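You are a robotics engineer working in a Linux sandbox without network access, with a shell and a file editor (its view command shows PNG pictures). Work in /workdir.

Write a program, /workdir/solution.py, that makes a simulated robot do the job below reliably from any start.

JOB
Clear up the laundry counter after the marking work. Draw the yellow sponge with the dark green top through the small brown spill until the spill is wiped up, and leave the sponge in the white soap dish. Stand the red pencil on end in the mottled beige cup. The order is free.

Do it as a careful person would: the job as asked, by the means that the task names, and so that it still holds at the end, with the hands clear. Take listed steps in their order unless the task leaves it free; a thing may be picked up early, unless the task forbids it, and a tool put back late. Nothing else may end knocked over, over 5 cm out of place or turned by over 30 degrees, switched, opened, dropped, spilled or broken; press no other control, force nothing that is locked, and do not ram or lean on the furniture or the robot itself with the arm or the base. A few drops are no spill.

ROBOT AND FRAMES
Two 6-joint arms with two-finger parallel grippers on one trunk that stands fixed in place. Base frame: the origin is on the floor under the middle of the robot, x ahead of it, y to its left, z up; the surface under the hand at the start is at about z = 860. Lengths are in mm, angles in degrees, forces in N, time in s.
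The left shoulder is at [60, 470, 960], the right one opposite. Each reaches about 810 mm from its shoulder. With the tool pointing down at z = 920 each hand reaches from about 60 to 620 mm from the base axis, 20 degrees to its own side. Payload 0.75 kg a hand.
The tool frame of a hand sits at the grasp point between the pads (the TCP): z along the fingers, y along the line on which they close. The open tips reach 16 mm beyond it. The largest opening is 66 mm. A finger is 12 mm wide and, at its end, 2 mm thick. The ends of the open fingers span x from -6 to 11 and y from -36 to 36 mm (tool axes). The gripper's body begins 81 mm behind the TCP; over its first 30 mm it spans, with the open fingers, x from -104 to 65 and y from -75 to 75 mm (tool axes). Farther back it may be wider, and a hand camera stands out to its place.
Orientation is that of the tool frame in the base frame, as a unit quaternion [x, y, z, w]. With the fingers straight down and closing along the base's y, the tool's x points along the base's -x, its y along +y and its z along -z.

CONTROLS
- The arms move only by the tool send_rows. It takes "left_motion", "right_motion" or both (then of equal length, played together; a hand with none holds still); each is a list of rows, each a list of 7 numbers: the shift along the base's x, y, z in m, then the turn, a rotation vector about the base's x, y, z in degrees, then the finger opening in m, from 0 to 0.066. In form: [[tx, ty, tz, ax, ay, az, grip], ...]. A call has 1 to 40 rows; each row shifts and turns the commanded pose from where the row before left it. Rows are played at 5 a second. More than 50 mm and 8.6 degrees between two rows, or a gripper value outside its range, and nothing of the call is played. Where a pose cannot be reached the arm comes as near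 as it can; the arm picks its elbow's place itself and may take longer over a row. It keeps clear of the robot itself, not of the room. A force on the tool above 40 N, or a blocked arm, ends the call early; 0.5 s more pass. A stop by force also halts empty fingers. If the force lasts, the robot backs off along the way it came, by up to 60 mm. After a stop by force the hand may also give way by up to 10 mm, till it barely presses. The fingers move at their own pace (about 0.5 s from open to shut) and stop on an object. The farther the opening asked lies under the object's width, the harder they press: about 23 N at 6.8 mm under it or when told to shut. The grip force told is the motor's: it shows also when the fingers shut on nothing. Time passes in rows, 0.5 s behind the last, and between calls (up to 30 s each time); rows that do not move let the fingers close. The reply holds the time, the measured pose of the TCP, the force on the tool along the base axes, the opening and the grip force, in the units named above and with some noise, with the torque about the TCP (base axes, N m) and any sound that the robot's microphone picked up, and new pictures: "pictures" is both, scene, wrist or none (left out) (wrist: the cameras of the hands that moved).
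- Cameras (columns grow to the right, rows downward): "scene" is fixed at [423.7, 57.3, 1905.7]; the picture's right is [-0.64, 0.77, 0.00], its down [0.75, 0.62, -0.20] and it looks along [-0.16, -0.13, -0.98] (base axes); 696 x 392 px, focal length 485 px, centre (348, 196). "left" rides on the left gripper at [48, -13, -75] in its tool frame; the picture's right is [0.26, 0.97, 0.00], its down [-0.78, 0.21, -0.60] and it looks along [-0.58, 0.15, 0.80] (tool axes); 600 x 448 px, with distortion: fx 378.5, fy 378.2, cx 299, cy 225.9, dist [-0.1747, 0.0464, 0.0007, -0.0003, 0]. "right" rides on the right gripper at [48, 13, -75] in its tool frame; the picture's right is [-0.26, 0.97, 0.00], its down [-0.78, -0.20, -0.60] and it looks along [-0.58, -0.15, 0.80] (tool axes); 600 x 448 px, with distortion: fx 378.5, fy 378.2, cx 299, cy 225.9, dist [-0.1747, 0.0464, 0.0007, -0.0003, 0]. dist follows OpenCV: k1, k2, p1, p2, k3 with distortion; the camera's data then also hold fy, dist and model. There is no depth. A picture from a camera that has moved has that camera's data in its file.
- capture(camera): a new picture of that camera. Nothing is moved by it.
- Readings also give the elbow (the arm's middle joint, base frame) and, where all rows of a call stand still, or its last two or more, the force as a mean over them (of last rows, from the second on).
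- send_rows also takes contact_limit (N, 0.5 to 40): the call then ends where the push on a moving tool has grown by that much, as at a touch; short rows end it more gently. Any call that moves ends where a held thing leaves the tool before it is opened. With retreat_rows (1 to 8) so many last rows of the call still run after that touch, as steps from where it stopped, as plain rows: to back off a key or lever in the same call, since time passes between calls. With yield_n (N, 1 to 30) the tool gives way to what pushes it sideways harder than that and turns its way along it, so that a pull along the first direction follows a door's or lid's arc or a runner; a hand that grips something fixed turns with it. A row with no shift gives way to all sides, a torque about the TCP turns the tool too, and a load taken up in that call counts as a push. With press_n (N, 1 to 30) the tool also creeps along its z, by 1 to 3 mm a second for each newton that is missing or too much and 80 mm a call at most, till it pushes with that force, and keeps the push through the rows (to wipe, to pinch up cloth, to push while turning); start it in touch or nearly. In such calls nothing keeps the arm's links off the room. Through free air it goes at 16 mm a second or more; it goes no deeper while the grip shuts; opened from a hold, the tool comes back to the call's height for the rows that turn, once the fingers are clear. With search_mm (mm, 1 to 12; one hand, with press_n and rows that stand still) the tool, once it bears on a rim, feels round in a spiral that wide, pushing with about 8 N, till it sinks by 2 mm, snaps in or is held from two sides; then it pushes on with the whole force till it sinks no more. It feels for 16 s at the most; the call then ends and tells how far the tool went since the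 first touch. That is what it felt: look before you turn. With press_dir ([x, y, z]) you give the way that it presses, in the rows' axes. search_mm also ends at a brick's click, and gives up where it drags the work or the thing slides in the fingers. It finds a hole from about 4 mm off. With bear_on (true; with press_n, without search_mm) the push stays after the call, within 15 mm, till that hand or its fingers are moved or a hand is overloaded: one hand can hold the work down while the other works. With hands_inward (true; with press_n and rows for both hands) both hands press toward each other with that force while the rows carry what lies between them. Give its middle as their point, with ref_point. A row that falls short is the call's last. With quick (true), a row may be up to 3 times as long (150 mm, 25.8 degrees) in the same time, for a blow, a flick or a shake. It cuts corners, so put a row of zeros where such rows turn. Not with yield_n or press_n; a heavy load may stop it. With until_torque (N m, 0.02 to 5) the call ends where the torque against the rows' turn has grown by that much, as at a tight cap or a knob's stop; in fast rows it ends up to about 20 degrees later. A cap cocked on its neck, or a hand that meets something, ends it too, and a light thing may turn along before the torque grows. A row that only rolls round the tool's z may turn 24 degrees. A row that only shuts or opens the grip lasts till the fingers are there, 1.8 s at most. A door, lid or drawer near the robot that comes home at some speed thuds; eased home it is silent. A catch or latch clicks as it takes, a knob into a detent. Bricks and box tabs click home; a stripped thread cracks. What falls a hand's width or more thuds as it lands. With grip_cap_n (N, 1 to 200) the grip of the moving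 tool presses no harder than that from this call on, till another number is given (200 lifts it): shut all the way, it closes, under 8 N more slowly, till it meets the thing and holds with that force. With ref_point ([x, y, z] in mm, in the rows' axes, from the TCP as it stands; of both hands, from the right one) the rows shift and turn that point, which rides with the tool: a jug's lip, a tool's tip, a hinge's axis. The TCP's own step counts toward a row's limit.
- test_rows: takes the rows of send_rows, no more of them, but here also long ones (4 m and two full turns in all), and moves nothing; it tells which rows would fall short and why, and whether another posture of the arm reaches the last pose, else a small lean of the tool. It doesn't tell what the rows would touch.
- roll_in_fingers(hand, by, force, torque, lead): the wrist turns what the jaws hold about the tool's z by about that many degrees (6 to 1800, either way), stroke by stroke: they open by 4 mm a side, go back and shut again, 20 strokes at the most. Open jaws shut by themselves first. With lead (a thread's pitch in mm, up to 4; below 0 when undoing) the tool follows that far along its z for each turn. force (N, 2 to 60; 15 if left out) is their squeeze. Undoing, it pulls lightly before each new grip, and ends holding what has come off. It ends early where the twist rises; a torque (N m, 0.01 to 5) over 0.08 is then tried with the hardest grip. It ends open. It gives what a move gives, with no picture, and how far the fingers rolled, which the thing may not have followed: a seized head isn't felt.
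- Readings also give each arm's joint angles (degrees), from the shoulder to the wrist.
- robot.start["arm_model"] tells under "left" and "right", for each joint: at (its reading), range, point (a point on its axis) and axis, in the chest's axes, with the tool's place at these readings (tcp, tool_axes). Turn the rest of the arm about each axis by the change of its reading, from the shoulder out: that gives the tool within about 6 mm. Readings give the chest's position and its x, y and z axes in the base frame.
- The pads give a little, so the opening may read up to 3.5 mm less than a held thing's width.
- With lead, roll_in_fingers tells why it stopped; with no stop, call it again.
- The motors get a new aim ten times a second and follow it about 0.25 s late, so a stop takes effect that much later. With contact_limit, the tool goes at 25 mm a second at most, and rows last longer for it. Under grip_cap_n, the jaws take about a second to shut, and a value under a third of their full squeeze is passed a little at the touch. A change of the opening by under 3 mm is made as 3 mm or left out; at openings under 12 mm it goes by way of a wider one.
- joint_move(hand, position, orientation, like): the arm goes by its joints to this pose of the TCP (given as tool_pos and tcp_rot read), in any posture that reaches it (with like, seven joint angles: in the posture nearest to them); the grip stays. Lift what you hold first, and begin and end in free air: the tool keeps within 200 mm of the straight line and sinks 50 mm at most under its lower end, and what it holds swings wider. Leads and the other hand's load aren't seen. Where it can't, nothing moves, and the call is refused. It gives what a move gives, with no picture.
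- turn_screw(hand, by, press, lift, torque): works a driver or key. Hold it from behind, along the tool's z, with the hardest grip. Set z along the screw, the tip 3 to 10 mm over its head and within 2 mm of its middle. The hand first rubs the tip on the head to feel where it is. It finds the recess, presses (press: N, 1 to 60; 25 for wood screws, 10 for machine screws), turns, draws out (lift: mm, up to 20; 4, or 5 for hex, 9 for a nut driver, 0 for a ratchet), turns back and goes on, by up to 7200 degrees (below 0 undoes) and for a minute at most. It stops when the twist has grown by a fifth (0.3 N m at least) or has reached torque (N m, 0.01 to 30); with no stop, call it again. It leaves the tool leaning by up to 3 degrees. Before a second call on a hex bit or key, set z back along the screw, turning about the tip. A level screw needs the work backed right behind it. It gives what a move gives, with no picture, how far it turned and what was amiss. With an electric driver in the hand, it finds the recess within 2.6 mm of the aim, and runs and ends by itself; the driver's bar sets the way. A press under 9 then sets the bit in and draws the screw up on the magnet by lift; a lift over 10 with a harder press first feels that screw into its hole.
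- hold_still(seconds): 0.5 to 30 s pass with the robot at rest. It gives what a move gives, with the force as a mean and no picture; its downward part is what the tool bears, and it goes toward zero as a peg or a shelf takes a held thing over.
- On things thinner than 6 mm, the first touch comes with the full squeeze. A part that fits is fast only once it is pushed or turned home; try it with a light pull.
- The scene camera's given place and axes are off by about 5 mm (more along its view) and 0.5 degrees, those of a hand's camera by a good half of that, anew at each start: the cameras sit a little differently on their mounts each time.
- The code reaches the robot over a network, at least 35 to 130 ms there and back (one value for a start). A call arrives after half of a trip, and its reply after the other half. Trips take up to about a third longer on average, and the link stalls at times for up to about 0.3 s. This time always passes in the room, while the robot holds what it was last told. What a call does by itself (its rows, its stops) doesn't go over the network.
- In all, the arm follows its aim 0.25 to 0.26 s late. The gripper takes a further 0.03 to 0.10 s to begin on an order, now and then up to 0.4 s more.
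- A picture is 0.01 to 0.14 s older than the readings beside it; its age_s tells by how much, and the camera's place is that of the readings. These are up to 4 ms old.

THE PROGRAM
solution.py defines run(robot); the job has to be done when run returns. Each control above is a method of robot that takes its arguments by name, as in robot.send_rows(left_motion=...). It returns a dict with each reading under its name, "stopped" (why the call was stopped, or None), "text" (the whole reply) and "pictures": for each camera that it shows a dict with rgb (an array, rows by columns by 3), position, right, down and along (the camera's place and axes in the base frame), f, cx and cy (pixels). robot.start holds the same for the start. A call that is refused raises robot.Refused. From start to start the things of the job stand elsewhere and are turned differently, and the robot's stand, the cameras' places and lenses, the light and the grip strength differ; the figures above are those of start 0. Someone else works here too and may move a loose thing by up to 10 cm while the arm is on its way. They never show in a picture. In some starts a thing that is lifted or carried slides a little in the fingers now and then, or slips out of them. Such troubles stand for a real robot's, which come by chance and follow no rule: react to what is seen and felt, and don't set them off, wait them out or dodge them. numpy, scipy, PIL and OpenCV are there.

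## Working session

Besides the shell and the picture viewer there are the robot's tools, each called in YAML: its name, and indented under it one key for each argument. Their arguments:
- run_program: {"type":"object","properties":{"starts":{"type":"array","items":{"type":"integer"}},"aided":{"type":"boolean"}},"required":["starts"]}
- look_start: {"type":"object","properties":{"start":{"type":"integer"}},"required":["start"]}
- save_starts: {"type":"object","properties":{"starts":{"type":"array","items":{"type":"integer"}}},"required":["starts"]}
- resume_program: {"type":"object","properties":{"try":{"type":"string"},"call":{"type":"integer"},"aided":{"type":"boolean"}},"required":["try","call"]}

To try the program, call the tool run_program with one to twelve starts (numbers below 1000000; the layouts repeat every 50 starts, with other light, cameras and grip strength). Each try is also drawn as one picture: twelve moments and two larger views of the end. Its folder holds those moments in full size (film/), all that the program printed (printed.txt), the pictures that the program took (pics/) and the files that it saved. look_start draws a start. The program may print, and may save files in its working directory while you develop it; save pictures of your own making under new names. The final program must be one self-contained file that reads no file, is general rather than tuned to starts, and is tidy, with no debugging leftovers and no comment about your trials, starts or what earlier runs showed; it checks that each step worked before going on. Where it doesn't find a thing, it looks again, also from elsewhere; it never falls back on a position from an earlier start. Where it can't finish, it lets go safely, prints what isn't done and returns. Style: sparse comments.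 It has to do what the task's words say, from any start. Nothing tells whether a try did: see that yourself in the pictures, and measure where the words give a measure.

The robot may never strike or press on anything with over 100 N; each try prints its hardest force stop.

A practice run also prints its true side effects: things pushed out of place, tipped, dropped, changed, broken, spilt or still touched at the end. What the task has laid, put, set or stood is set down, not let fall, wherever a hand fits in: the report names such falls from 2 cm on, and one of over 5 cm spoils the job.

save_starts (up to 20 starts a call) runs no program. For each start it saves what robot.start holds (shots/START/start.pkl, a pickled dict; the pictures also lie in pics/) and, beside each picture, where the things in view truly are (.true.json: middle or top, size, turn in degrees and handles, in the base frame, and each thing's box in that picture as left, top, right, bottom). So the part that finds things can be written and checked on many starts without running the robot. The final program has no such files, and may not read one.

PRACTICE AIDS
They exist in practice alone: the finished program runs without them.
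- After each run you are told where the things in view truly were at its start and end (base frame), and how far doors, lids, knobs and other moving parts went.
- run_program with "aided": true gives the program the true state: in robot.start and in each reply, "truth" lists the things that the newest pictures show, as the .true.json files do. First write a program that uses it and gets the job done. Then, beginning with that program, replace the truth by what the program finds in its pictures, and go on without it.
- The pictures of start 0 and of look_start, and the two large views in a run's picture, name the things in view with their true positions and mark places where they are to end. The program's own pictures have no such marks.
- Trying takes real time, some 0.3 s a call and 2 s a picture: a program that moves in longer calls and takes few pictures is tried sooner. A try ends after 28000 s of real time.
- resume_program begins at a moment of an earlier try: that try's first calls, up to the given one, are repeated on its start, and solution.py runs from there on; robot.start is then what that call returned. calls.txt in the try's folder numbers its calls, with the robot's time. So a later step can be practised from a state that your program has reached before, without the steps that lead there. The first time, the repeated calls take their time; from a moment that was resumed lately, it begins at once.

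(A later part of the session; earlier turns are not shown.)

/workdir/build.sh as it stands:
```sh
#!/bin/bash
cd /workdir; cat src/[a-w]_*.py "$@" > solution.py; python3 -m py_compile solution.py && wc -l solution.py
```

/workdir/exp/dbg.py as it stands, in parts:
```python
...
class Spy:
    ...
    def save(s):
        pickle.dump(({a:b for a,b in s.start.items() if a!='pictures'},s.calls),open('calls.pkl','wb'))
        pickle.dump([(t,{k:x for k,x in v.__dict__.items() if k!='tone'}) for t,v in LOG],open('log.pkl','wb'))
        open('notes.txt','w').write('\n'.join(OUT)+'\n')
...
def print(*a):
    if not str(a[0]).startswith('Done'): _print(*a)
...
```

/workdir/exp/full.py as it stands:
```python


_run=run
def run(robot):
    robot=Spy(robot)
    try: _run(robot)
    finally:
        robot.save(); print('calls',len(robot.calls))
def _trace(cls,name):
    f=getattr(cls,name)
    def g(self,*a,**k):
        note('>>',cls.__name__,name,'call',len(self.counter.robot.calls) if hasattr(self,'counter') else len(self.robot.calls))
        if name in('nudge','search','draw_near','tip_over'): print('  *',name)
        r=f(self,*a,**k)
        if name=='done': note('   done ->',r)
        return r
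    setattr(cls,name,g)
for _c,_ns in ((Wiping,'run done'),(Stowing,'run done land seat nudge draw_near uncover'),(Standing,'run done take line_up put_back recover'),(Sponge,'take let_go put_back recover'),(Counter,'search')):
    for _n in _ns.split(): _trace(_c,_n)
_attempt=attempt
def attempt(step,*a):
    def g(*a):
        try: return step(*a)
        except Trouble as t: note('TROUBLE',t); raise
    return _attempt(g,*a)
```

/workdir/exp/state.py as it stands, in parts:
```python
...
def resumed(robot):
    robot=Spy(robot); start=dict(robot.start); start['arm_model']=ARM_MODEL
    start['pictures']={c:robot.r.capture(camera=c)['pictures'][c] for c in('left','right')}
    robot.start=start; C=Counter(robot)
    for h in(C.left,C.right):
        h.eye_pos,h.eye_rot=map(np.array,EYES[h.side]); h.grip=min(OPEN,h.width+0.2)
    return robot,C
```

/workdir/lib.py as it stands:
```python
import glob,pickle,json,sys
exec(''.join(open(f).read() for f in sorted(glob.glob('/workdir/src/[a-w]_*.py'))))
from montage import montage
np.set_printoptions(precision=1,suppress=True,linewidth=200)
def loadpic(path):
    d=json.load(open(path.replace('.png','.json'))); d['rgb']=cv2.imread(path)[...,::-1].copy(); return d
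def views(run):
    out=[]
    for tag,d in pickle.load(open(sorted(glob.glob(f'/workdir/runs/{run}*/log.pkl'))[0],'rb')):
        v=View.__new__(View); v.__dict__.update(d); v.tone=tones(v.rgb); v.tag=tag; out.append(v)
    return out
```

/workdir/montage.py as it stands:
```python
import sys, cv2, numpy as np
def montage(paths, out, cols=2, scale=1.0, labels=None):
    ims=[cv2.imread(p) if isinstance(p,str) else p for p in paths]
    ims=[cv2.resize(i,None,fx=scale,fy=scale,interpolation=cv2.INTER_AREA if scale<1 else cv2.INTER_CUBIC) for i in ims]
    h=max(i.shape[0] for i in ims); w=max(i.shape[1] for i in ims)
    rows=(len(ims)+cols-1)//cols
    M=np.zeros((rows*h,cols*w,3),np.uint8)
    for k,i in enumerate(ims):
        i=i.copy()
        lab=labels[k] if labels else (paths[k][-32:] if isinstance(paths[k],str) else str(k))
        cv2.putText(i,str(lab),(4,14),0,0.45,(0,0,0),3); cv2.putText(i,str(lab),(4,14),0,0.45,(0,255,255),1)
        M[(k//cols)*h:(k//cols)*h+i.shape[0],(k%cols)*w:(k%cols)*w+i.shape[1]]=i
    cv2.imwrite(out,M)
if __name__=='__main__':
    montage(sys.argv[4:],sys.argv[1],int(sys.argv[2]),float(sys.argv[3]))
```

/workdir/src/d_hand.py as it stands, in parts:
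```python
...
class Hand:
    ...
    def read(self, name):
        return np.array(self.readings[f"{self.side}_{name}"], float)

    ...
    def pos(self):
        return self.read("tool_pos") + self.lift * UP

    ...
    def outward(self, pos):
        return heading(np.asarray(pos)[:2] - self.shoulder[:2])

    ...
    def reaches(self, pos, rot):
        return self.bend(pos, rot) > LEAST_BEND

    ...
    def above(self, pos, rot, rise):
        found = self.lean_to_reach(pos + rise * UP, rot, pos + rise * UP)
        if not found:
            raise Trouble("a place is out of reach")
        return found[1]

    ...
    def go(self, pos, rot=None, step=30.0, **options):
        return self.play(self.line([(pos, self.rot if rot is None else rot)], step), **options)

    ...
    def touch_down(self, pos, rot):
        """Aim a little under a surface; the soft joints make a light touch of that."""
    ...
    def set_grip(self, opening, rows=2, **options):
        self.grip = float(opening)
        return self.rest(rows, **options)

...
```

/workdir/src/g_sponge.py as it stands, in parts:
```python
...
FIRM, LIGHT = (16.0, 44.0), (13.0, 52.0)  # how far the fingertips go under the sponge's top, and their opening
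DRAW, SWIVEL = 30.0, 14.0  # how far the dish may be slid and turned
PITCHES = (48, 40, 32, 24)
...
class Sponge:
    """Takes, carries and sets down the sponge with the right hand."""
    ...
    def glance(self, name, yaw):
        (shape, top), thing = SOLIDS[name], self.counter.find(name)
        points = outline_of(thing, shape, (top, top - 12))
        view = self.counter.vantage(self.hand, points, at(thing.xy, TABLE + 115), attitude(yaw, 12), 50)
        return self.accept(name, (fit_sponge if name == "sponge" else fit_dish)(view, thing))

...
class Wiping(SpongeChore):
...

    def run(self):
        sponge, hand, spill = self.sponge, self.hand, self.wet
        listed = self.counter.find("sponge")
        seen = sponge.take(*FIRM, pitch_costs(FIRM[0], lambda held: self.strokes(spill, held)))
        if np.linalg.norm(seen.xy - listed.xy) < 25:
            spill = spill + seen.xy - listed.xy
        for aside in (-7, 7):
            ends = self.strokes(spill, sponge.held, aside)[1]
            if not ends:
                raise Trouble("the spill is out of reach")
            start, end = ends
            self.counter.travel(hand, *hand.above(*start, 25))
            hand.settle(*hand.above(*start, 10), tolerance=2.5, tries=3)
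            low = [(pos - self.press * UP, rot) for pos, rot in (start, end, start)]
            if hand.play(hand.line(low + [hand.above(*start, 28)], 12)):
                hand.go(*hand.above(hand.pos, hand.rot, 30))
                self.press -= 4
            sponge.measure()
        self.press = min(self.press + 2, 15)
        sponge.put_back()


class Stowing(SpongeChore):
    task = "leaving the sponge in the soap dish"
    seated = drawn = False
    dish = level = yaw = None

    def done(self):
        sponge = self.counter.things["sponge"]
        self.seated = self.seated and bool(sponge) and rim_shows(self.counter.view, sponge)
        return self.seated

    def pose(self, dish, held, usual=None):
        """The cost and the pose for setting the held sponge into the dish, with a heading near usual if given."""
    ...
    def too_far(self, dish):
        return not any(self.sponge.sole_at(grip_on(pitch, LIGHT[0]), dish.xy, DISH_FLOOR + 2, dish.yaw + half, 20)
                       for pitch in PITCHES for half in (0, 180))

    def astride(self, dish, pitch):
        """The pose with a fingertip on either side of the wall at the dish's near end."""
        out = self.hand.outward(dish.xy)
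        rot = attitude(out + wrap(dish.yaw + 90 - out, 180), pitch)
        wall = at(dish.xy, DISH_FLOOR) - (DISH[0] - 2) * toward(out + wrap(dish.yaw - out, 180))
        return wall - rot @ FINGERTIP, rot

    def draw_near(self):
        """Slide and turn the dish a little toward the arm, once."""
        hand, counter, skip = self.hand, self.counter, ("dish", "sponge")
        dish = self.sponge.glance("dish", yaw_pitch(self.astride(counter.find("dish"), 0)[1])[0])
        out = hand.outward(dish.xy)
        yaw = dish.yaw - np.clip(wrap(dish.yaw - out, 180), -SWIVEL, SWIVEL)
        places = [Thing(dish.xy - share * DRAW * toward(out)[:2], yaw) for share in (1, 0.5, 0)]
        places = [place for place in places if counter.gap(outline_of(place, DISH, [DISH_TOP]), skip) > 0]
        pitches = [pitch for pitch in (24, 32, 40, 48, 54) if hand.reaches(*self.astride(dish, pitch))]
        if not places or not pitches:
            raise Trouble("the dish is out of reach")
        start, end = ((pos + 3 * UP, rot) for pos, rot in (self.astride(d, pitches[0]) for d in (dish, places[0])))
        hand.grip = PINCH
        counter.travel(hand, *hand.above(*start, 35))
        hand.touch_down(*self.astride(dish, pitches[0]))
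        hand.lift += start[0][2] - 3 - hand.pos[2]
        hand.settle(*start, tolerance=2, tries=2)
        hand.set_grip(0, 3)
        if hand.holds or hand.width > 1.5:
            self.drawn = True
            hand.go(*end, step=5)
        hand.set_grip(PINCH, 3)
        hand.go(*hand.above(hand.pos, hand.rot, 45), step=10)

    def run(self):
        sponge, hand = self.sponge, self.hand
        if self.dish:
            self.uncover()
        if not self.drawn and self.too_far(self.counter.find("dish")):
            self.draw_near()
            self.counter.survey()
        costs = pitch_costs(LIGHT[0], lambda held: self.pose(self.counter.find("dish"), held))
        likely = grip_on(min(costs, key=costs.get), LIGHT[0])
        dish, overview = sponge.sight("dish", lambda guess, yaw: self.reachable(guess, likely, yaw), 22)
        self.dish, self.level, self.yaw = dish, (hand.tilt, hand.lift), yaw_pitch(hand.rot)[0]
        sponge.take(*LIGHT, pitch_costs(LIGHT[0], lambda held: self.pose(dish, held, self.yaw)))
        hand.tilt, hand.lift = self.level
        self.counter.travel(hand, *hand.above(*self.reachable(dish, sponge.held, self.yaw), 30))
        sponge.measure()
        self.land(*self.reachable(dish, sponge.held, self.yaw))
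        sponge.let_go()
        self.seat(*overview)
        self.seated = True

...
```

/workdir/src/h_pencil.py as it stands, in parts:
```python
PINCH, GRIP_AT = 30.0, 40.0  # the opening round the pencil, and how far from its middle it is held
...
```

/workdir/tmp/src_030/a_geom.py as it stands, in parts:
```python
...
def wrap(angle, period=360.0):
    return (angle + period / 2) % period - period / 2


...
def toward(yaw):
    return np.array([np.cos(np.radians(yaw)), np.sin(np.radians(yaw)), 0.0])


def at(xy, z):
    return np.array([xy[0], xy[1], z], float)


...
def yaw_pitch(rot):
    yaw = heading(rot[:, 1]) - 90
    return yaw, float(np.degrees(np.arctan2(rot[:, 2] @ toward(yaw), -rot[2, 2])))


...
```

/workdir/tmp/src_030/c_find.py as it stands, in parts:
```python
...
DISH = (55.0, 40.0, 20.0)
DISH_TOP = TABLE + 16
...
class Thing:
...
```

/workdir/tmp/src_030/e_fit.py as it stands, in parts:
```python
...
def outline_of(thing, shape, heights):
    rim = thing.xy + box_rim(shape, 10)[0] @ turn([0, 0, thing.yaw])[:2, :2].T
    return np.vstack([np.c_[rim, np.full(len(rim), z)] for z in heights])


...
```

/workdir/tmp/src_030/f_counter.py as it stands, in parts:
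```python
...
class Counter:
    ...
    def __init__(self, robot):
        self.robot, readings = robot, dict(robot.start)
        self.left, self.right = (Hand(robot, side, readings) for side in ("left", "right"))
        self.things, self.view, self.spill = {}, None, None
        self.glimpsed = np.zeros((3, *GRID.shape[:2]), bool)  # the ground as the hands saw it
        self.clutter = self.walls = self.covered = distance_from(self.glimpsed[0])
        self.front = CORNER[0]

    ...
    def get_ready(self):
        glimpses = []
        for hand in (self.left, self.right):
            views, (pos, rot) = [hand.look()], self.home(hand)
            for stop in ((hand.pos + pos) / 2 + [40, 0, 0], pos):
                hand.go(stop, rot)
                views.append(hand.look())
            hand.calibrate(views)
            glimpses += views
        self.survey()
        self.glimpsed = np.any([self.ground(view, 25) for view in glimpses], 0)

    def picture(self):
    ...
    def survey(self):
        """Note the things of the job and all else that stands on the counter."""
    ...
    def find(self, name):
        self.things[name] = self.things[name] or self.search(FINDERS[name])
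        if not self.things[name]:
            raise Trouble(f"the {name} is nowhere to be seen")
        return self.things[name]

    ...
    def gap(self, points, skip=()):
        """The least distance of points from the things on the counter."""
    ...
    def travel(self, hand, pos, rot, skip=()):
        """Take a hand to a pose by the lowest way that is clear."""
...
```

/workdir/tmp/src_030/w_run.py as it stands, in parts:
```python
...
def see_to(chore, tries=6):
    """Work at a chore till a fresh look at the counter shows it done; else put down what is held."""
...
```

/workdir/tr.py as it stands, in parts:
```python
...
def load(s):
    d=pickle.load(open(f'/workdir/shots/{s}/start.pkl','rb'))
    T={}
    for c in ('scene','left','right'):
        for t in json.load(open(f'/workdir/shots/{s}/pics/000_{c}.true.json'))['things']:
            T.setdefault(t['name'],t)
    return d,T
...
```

resume_program:
  try: "028_start24"
  call: 55

```text
start 24: the program ran to its end; ended at 173 s after 41 calls; force stops 0; side effects: soap dish was pushed out of place; picture: runs/033_start24/film.png
truly, at the start (base frame, mm): sponge middle [386.0, -20.0, 876.0]; soap dish middle [667.0, -138.0, 868.0], turned -26.0 degrees; eye pencil middle [404.0, 133.0, 864.0], turned 148.0 degrees; brush cup middle [410.0, 253.0, 905.0], turned -22.0 degrees; ultrasonic cleaner start button middle [571.0, 320.0, 909.0], slid to -0.0 (shut 0.0, open 4.0); ultrasonic cleaner lid middle [658.0, 360.0, 984.0], turned to -0.0 degrees (shut 0.0, open 105.0)
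truly, at the end (base frame, mm): sponge middle [412.0, -18.0, 876.0]; soap dish middle [686.0, -85.0, 868.0], turned -24.0 degrees; eye pencil middle [404.0, 133.0, 864.0], turned 148.0 degrees; brush cup middle [410.0, 253.0, 905.0], turned -22.0 degrees; mixing cup middle [470.0, 600.0, 903.0], turned -90.0 degrees; green wiping cloth middle [462.0, -422.0, 863.0], its own corners [[363.0, -318.0, 863.0], [357.0, -516.0, 863.0], [556.0, -522.0, 864.0], [562.0, -325.0, 865.0]], 100% lying open; ultrasonic cleaner start button middle [571.0, 320.0, 909.0], slid to -0.0 (shut 0.0, open 4.0)
truly, parts that move: ultrasonic cleaner start button slides from 0 (shut) to 4 (open) mm: -0 at the start, -0 to -0 on the way, -0 at the end; ultrasonic cleaner lid turns from 0 (shut) to 105 (open) degrees: -0 at the start, -0 to -0 on the way, -0 at the end; towel warmer door turns from 0 (shut) to 110 (open) degrees: 0 at the start, 0 to 0 on the way, 0 at the end; hand vacuum power button slides from 0 (shut) to 2 (open) mm: -0 at the start, -0 to -0 on the way, -0 at the end; battery charger spring contact slides from 0 (shut) to 4 (open) mm: -0 at the start, -0 to -0 on the way, -0 at the end
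{'sponge': (array([412., -14.]), 72.0), 'dish': (array([668., -70.]), 156.0), 'pencil': (array([402.6, 136. ]), 57.83591633254428), 'cup': (array([407.7, 255.9]), 0.0)}
  * draw_near
Trouble: the dish is out of reach.
Trouble: the dish is out of reach.
Trouble: the dish is out of reach.
Trouble: the dish is out of reach.
Trouble: the dish is out of reach.
Trouble: the dish is out of reach.
False
```

```bash
cd /workdir && head -20 runs/033_start24/notes.txt; cat k2.py; python k2.py 033_start24 3 14 right
```

```text
0 call 2 scene
1 call 3 scene
>> Stowing done call 3
   done -> False
>> Stowing run call 3
>> Stowing draw_near call 3
2 call 5 draw_near/glance/vantage right [ 608.1 -155.1  960.3] [65. 28.] 65.6 0.0
     fit_dish {'yaw': np.float64(152.93), 'score': np.float64(0.92), 'centre': array([672.8, -74.8, 868.9]), 'tilt': array([-3.5,  0.3, -0. ])}
   !! 13 [] stopped in row 5 (right hand): the held thing left the tool; the commanded pose is now the measured one
3 call 18 scene
TROUBLE the dish is out of reach
>> Sponge recover call 18
4 call 21 scene
>> Stowing done call 21
   done -> False
>> Stowing run call 21
TROUBLE the dish is out of reach
>> Sponge recover call 21
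5 call 24 scene
>> Stowing done call 24
from lib import *
st,calls=pickle.load(open(f'runs/{sys.argv[1]}/calls.pkl','rb')); side=sys.argv[4] if len(sys.argv)>4 else 'right'
sh=np.array([60,-470 if side=='right' else 470,960])
for i,(n,k,r) in list(enumerate(calls,1))[int(sys.argv[2]):int(sys.argv[3])]:
    if side+'_tool_pos' not in r: continue
    R=Rotation.from_quat(r[side+'_tcp_rot']).as_matrix(); p=np.array(r[side+'_tool_pos'])
    print(i,len(k.get(side+'_motion',[])),p.round(),'w%.0f'%np.linalg.norm(p-200*R[:,2]-sh),np.array(r[side+'_joint angles'])[[0,1,3,4,5,6]].round(),'tip%.0f'%(p+R@[8,0,16])[2],np.array(r[side+'_ft_force']).round(),(r['stopped'] or '')[8:20])
4 24 [ 608. -155.  961.] w566 [ 27.  40.  53.  12.  59. -44.] tip943 [-25. -13.  -6.] 
5 1 [ 608. -155.  960.] w566 [ 27.  40.  53.  11.  59. -44.] tip943 [-24. -12.  -5.] 
6 5 [622. -52. 914.] w573 [ 31.  51.  49.  33.  41. -51.] tip898 [-24. -14.   1.] 
7 1 [623. -48. 902.] w573 [ 31.  53.  49.  36.  39. -54.] tip885 [2. 1. 5.] 
8 1 [624. -52. 898.] w572 [ 30.  53.  50.  36.  39. -55.] tip882 [22. 12.  0.] 
9 5 [624. -53. 876.] w579 [ 31.  56.  46.  32.  42. -50.] tip859 [-25. -16.   2.] 
10 1 [624. -51. 876.] w580 [ 31.  57.  44.  32.  43. -49.] tip859 [-28. -16.   2.] 
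11 1 [625. -50. 886.] w583 [ 31.  57.  42.  31.  45. -48.] tip869 [-7. -5. -7.] 
12 3 [625. -49. 887.] w584 [ 31.  57.  42.  31.  45. -48.] tip870 [-4. -3.  0.] 
13 9 [613. -63. 908.] w574 [ 28.  52.  49.  39.  47. -61.] tip891 [11.  4.  1.] in row 5 (ri
14 6 [596. -81. 877.] w567 [ 27.  52.  53.  43.  52. -70.] tip860 [28. 15. -5.] 
```

View /workdir/runs/033_start24/film.png

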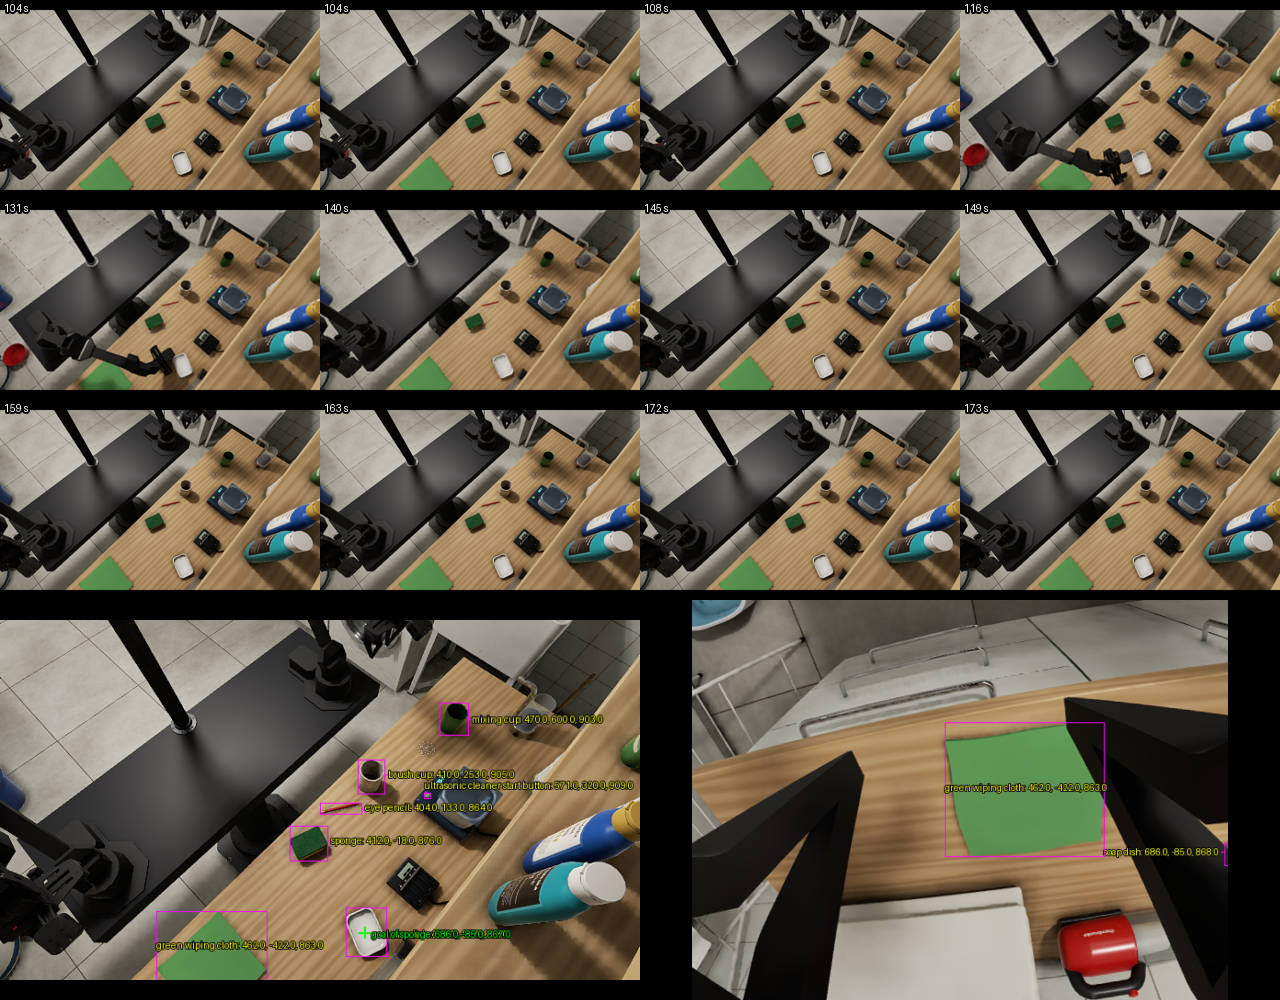

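```bash
cd /workdir; python - <<'EOF'
from lib import *
st,calls=pickle.load(open('runs/033_start24/calls.pkl','rb'))
for i in range(9,17):
    n,k,r=calls[i-1]; rows=np.array(k['right_motion']); rows[:,:3]*=1000; rows[:,6]*=1000
    print(i); print(rows); print('  ->',r['right_tool_pos'],r['right_gripper_width'],r['right_gripper_force'],r['right_ft_force'],r['right_wrist_torque'],r['stopped'])
EOF
```

```text
9
[[ -1.6   0.1 -22.7  -1.4   1.9   0.2  30. ]
 [ -0.4   0.4  -5.4  -0.5   0.7  -0.1  30. ]
 [ -0.4   0.3  -5.4  -0.5   0.7  -0.1  30. ]
 [ -0.4   0.2  -5.4  -0.5   0.7  -0.1  30. ]
 [ -0.3   0.2  -5.4  -0.5   0.7  -0.1  30. ]]
  -> [624.0, -52.6, 875.9] 29.8 0.1 [-24.7, -15.9, 2.4] [0.17, -0.35, -0.19] None
10
[[-0.1  1.6  4.3  0.1  0.5 -0.  30. ]]
  -> [623.8, -51.4, 876.0] 29.8 0.1 [-28.0, -16.5, 1.6] [0.19, -0.25, -0.21] None
11
[[ 2.8  2.6 40.   1.6 -2.5  0.1 30. ]]
  -> [624.9, -49.6, 886.3] 29.8 0.2 [-7.2, -5.2, -7.0] [0.18, -0.22, -0.17] None
12
[[0. 0. 0. 0. 0. 0. 0.]
 [0. 0. 0. 0. 0. 0. 0.]
 [0. 0. 0. 0. 0. 0. 0.]]
  -> [624.8, -48.8, 887.4] 3.2 32.6 [-4.5, -2.7, 0.0] [0.09, -0.13, -0.11] None
13
[[-1.3 -3.9 21.5  1.  -1.3  1.4  0. ]
 [-3.3 -3.5 -1.1 -0.   0.1  1.6  0. ]
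 [-3.3 -3.5 -1.1 -0.   0.1  1.6  0. ]
 [-3.3 -3.5 -1.1 -0.   0.1  1.6  0. ]
 [-3.3 -3.5 -1.1 -0.   0.1  1.6  0. ]
 [-3.3 -3.5 -1.1 -0.   0.1  1.6  0. ]
 [-3.3 -3.5 -1.1 -0.   0.1  1.6  0. ]
 [-3.3 -3.5 -1.1 -0.   0.1  1.6  0. ]
 [-3.3 -3.5 -1.1 -0.   0.1  1.6  0. ]]
  -> [613.1, -63.3, 907.7] 0.0 25.8 [11.0, 4.5, 0.9] [-0.03, 0.39, 0.2] stopped in row 5 (right hand): the held thing left the tool; the commanded pose is now the measured one
14
[[ -1.6   0.5 -35.5  -2.2   2.3  -0.7   0. ]
 [ -1.8  -5.   25.9   1.1  -1.2   1.5   0. ]
 [ -3.3  -3.5  -1.1  -0.    0.1   1.6   0. ]
 [ -3.3  -3.5  -1.1  -0.    0.1   1.6   0. ]
 [ -3.3  -3.5  -1.1  -0.    0.1   1.6   0. ]
 [ -3.3  -3.5  -1.1  -0.    0.1   1.6   0. ]]
  -> [595.5, -80.6, 876.6] 0.0 26.1 [27.7, 15.0, -4.8] [-0.02, -0.31, -0.27] None
15
[[ 0.  0.  0.  0.  0.  0. 30.]
 [ 0.  0.  0.  0.  0.  0. 30.]
 [ 0.  0.  0.  0.  0.  0. 30.]]
  -> [594.9, -80.7, 878.4] 29.9 0.1 [15.7, 8.5, -5.4] [0.03, -0.25, -0.25] None
16
[[ 1.   0.1 12.8  0.1 -0.5  0.  30. ]
 [-0.3 -0.2  9.  -0.  -0.  -0.  30. ]
 [-0.3 -0.2  9.  -0.  -0.  -0.  30. ]
 [-0.3 -0.2  9.  -0.  -0.  -0.  30. ]
 [-0.3 -0.2  9.  -0.  -0.  -0.  30. ]]
  -> [594.3, -81.6, 919.9] 29.9 0.0 [-2.6, -0.9, -9.3] [0.13, -0.24, -0.25] None
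```

```bash
cd /workdir && python - <<'EOF'
p='src/g_sponge.py'; s=open(p).read()
old=s[s.index("    def draw_near(self):"):s.index("    def run(self):\n        sponge, hand = self.sponge, self.hand\n        if self.dish:")]
new='''    def draw_near(self):
        """Slide and turn the dish toward the arm, but keep it close to where it first stood."""
        hand, counter, listed = self.hand, self.counter, self.counter.find("dish")
        origin, out = counter.origins.get("dish", listed), hand.outward(listed.xy)
        away = listed.xy - DRAW * toward(out)[:2] - origin.xy
        goal = Thing(origin.xy + away * DRAW / max(DRAW, np.linalg.norm(away)),
                     origin.yaw - np.clip(wrap(origin.yaw - out, 180), -SWIVEL, SWIVEL))
        pitches = [pitch for pitch in (32, 40, 48, 54) if hand.reaches(*self.astride(listed, pitch))]
        if not pitches or counter.gap(outline_of(goal, DISH, [DISH_TOP]), ("dish", "sponge")) < 0:
            return
        dish = self.sponge.glance("dish", yaw_pitch(self.astride(listed, 0)[1])[0])
        start, end = (self.astride(place, pitches[0]) for place in (dish, Thing(goal.xy + dish.xy - listed.xy, goal.yaw)))
        hand.grip = PINCH
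        counter.travel(hand, *hand.above(*start, 35))
        hand.touch_down(*start)
        hand.set_grip(0, 3)
        if 2 < hand.width < 8:
            hand.go(at(end[0], hand.pos[2] - 10), end[1], step=6)
        hand.set_grip(PINCH, 3)
        hand.go(*hand.above(hand.pos, hand.rot, 45), step=10)

'''
s=s.replace(old,new)
s=s.replace('''        if not self.drawn and self.too_far(self.counter.find("dish")):
            self.draw_near()
''','''        if self.draws < 2 and self.too_far(self.counter.find("dish")):
            self.draws += 1
            self.draw_near()
''')
s=s.replace("    seated = drawn = False\n","    seated, draws = False, 0\n")
s=s.replace("DRAW, SWIVEL = 30.0, 14.0","DRAW, SWIVEL = 32.0, 14.0")
open(p,'w').write(s)
p='src/f_counter.py'; s=open(p).read()
s=s.replace("self.things, self.view, self.spill = {}, None, None","self.things, self.origins, self.view, self.spill = {}, {}, None, None")
s=s.replace('''        self.survey()
        self.glimpsed''','''        self.survey()
        self.origins = {name: copy.copy(thing) for name, thing in self.things.items() if thing}
        self.glimpsed''')
open(p,'w').write(s)
EOF
cat > exp/e22.py <<'EOF'


def _run(robot):
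    robot,C=resumed(robot)
    try:
        C.survey(); C.origins={'dish':Thing((664,-131),156)}
        print(see_to(Stowing(Sponge(C))))
    finally: robot.save()
def run(robot): _run(robot)
EOF
./build.sh exp/dbg.py exp/full.py exp/state.py exp/e22.py
```

```text
1927 solution.py
```

resume_program:
  try: "028_start24"
  call: 55

```text
start 24: the program ran to its end; ended at 201 s after 54 calls; force stops 0; side effects: none; picture: runs/034_start24/film.png
truly, at the start (base frame, mm): sponge middle [386.0, -20.0, 876.0]; soap dish middle [667.0, -138.0, 868.0], turned -26.0 degrees; eye pencil middle [404.0, 133.0, 864.0], turned 148.0 degrees; brush cup middle [410.0, 253.0, 905.0], turned -22.0 degrees; ultrasonic cleaner start button middle [571.0, 320.0, 909.0], slid to -0.0 (shut 0.0, open 4.0); ultrasonic cleaner lid middle [658.0, 360.0, 984.0], turned to -0.0 degrees (shut 0.0, open 105.0)
truly, at the end (base frame, mm): sponge middle [660.0, -108.0, 880.0]; soap dish middle [659.0, -108.0, 868.0], turned -9.0 degrees; eye pencil middle [404.0, 133.0, 864.0], turned 148.0 degrees; brush cup middle [410.0, 253.0, 905.0], turned -22.0 degrees; mixing cup middle [470.0, 600.0, 903.0], turned -90.0 degrees; green wiping cloth middle [462.0, -422.0, 863.0], its own corners [[363.0, -318.0, 863.0], [357.0, -516.0, 863.0], [556.0, -522.0, 864.0], [562.0, -325.0, 865.0]], 100% lying open; ultrasonic cleaner start button middle [571.0, 320.0, 909.0], slid to -0.0 (shut 0.0, open 4.0)
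truly, parts that move: ultrasonic cleaner start button slides from 0 (shut) to 4 (open) mm: -0 at the start, -0 to -0 on the way, -0 at the end; ultrasonic cleaner lid turns from 0 (shut) to 105 (open) degrees: -0 at the start, -0 to -0 on the way, -0 at the end; towel warmer door turns from 0 (shut) to 110 (open) degrees: 0 at the start, 0 to 0 on the way, 0 at the end; hand vacuum power button slides from 0 (shut) to 2 (open) mm: -0 at the start, -0 to -0 on the way, -0 at the end; battery charger spring contact slides from 0 (shut) to 4 (open) mm: -0 at the start, -0 to -0 on the way, -0 at the end
  * draw_near
True
```

```bash
cd /workdir; ./build.sh exp/dbg.py exp/full.py
```

```text
1907 solution.py
```

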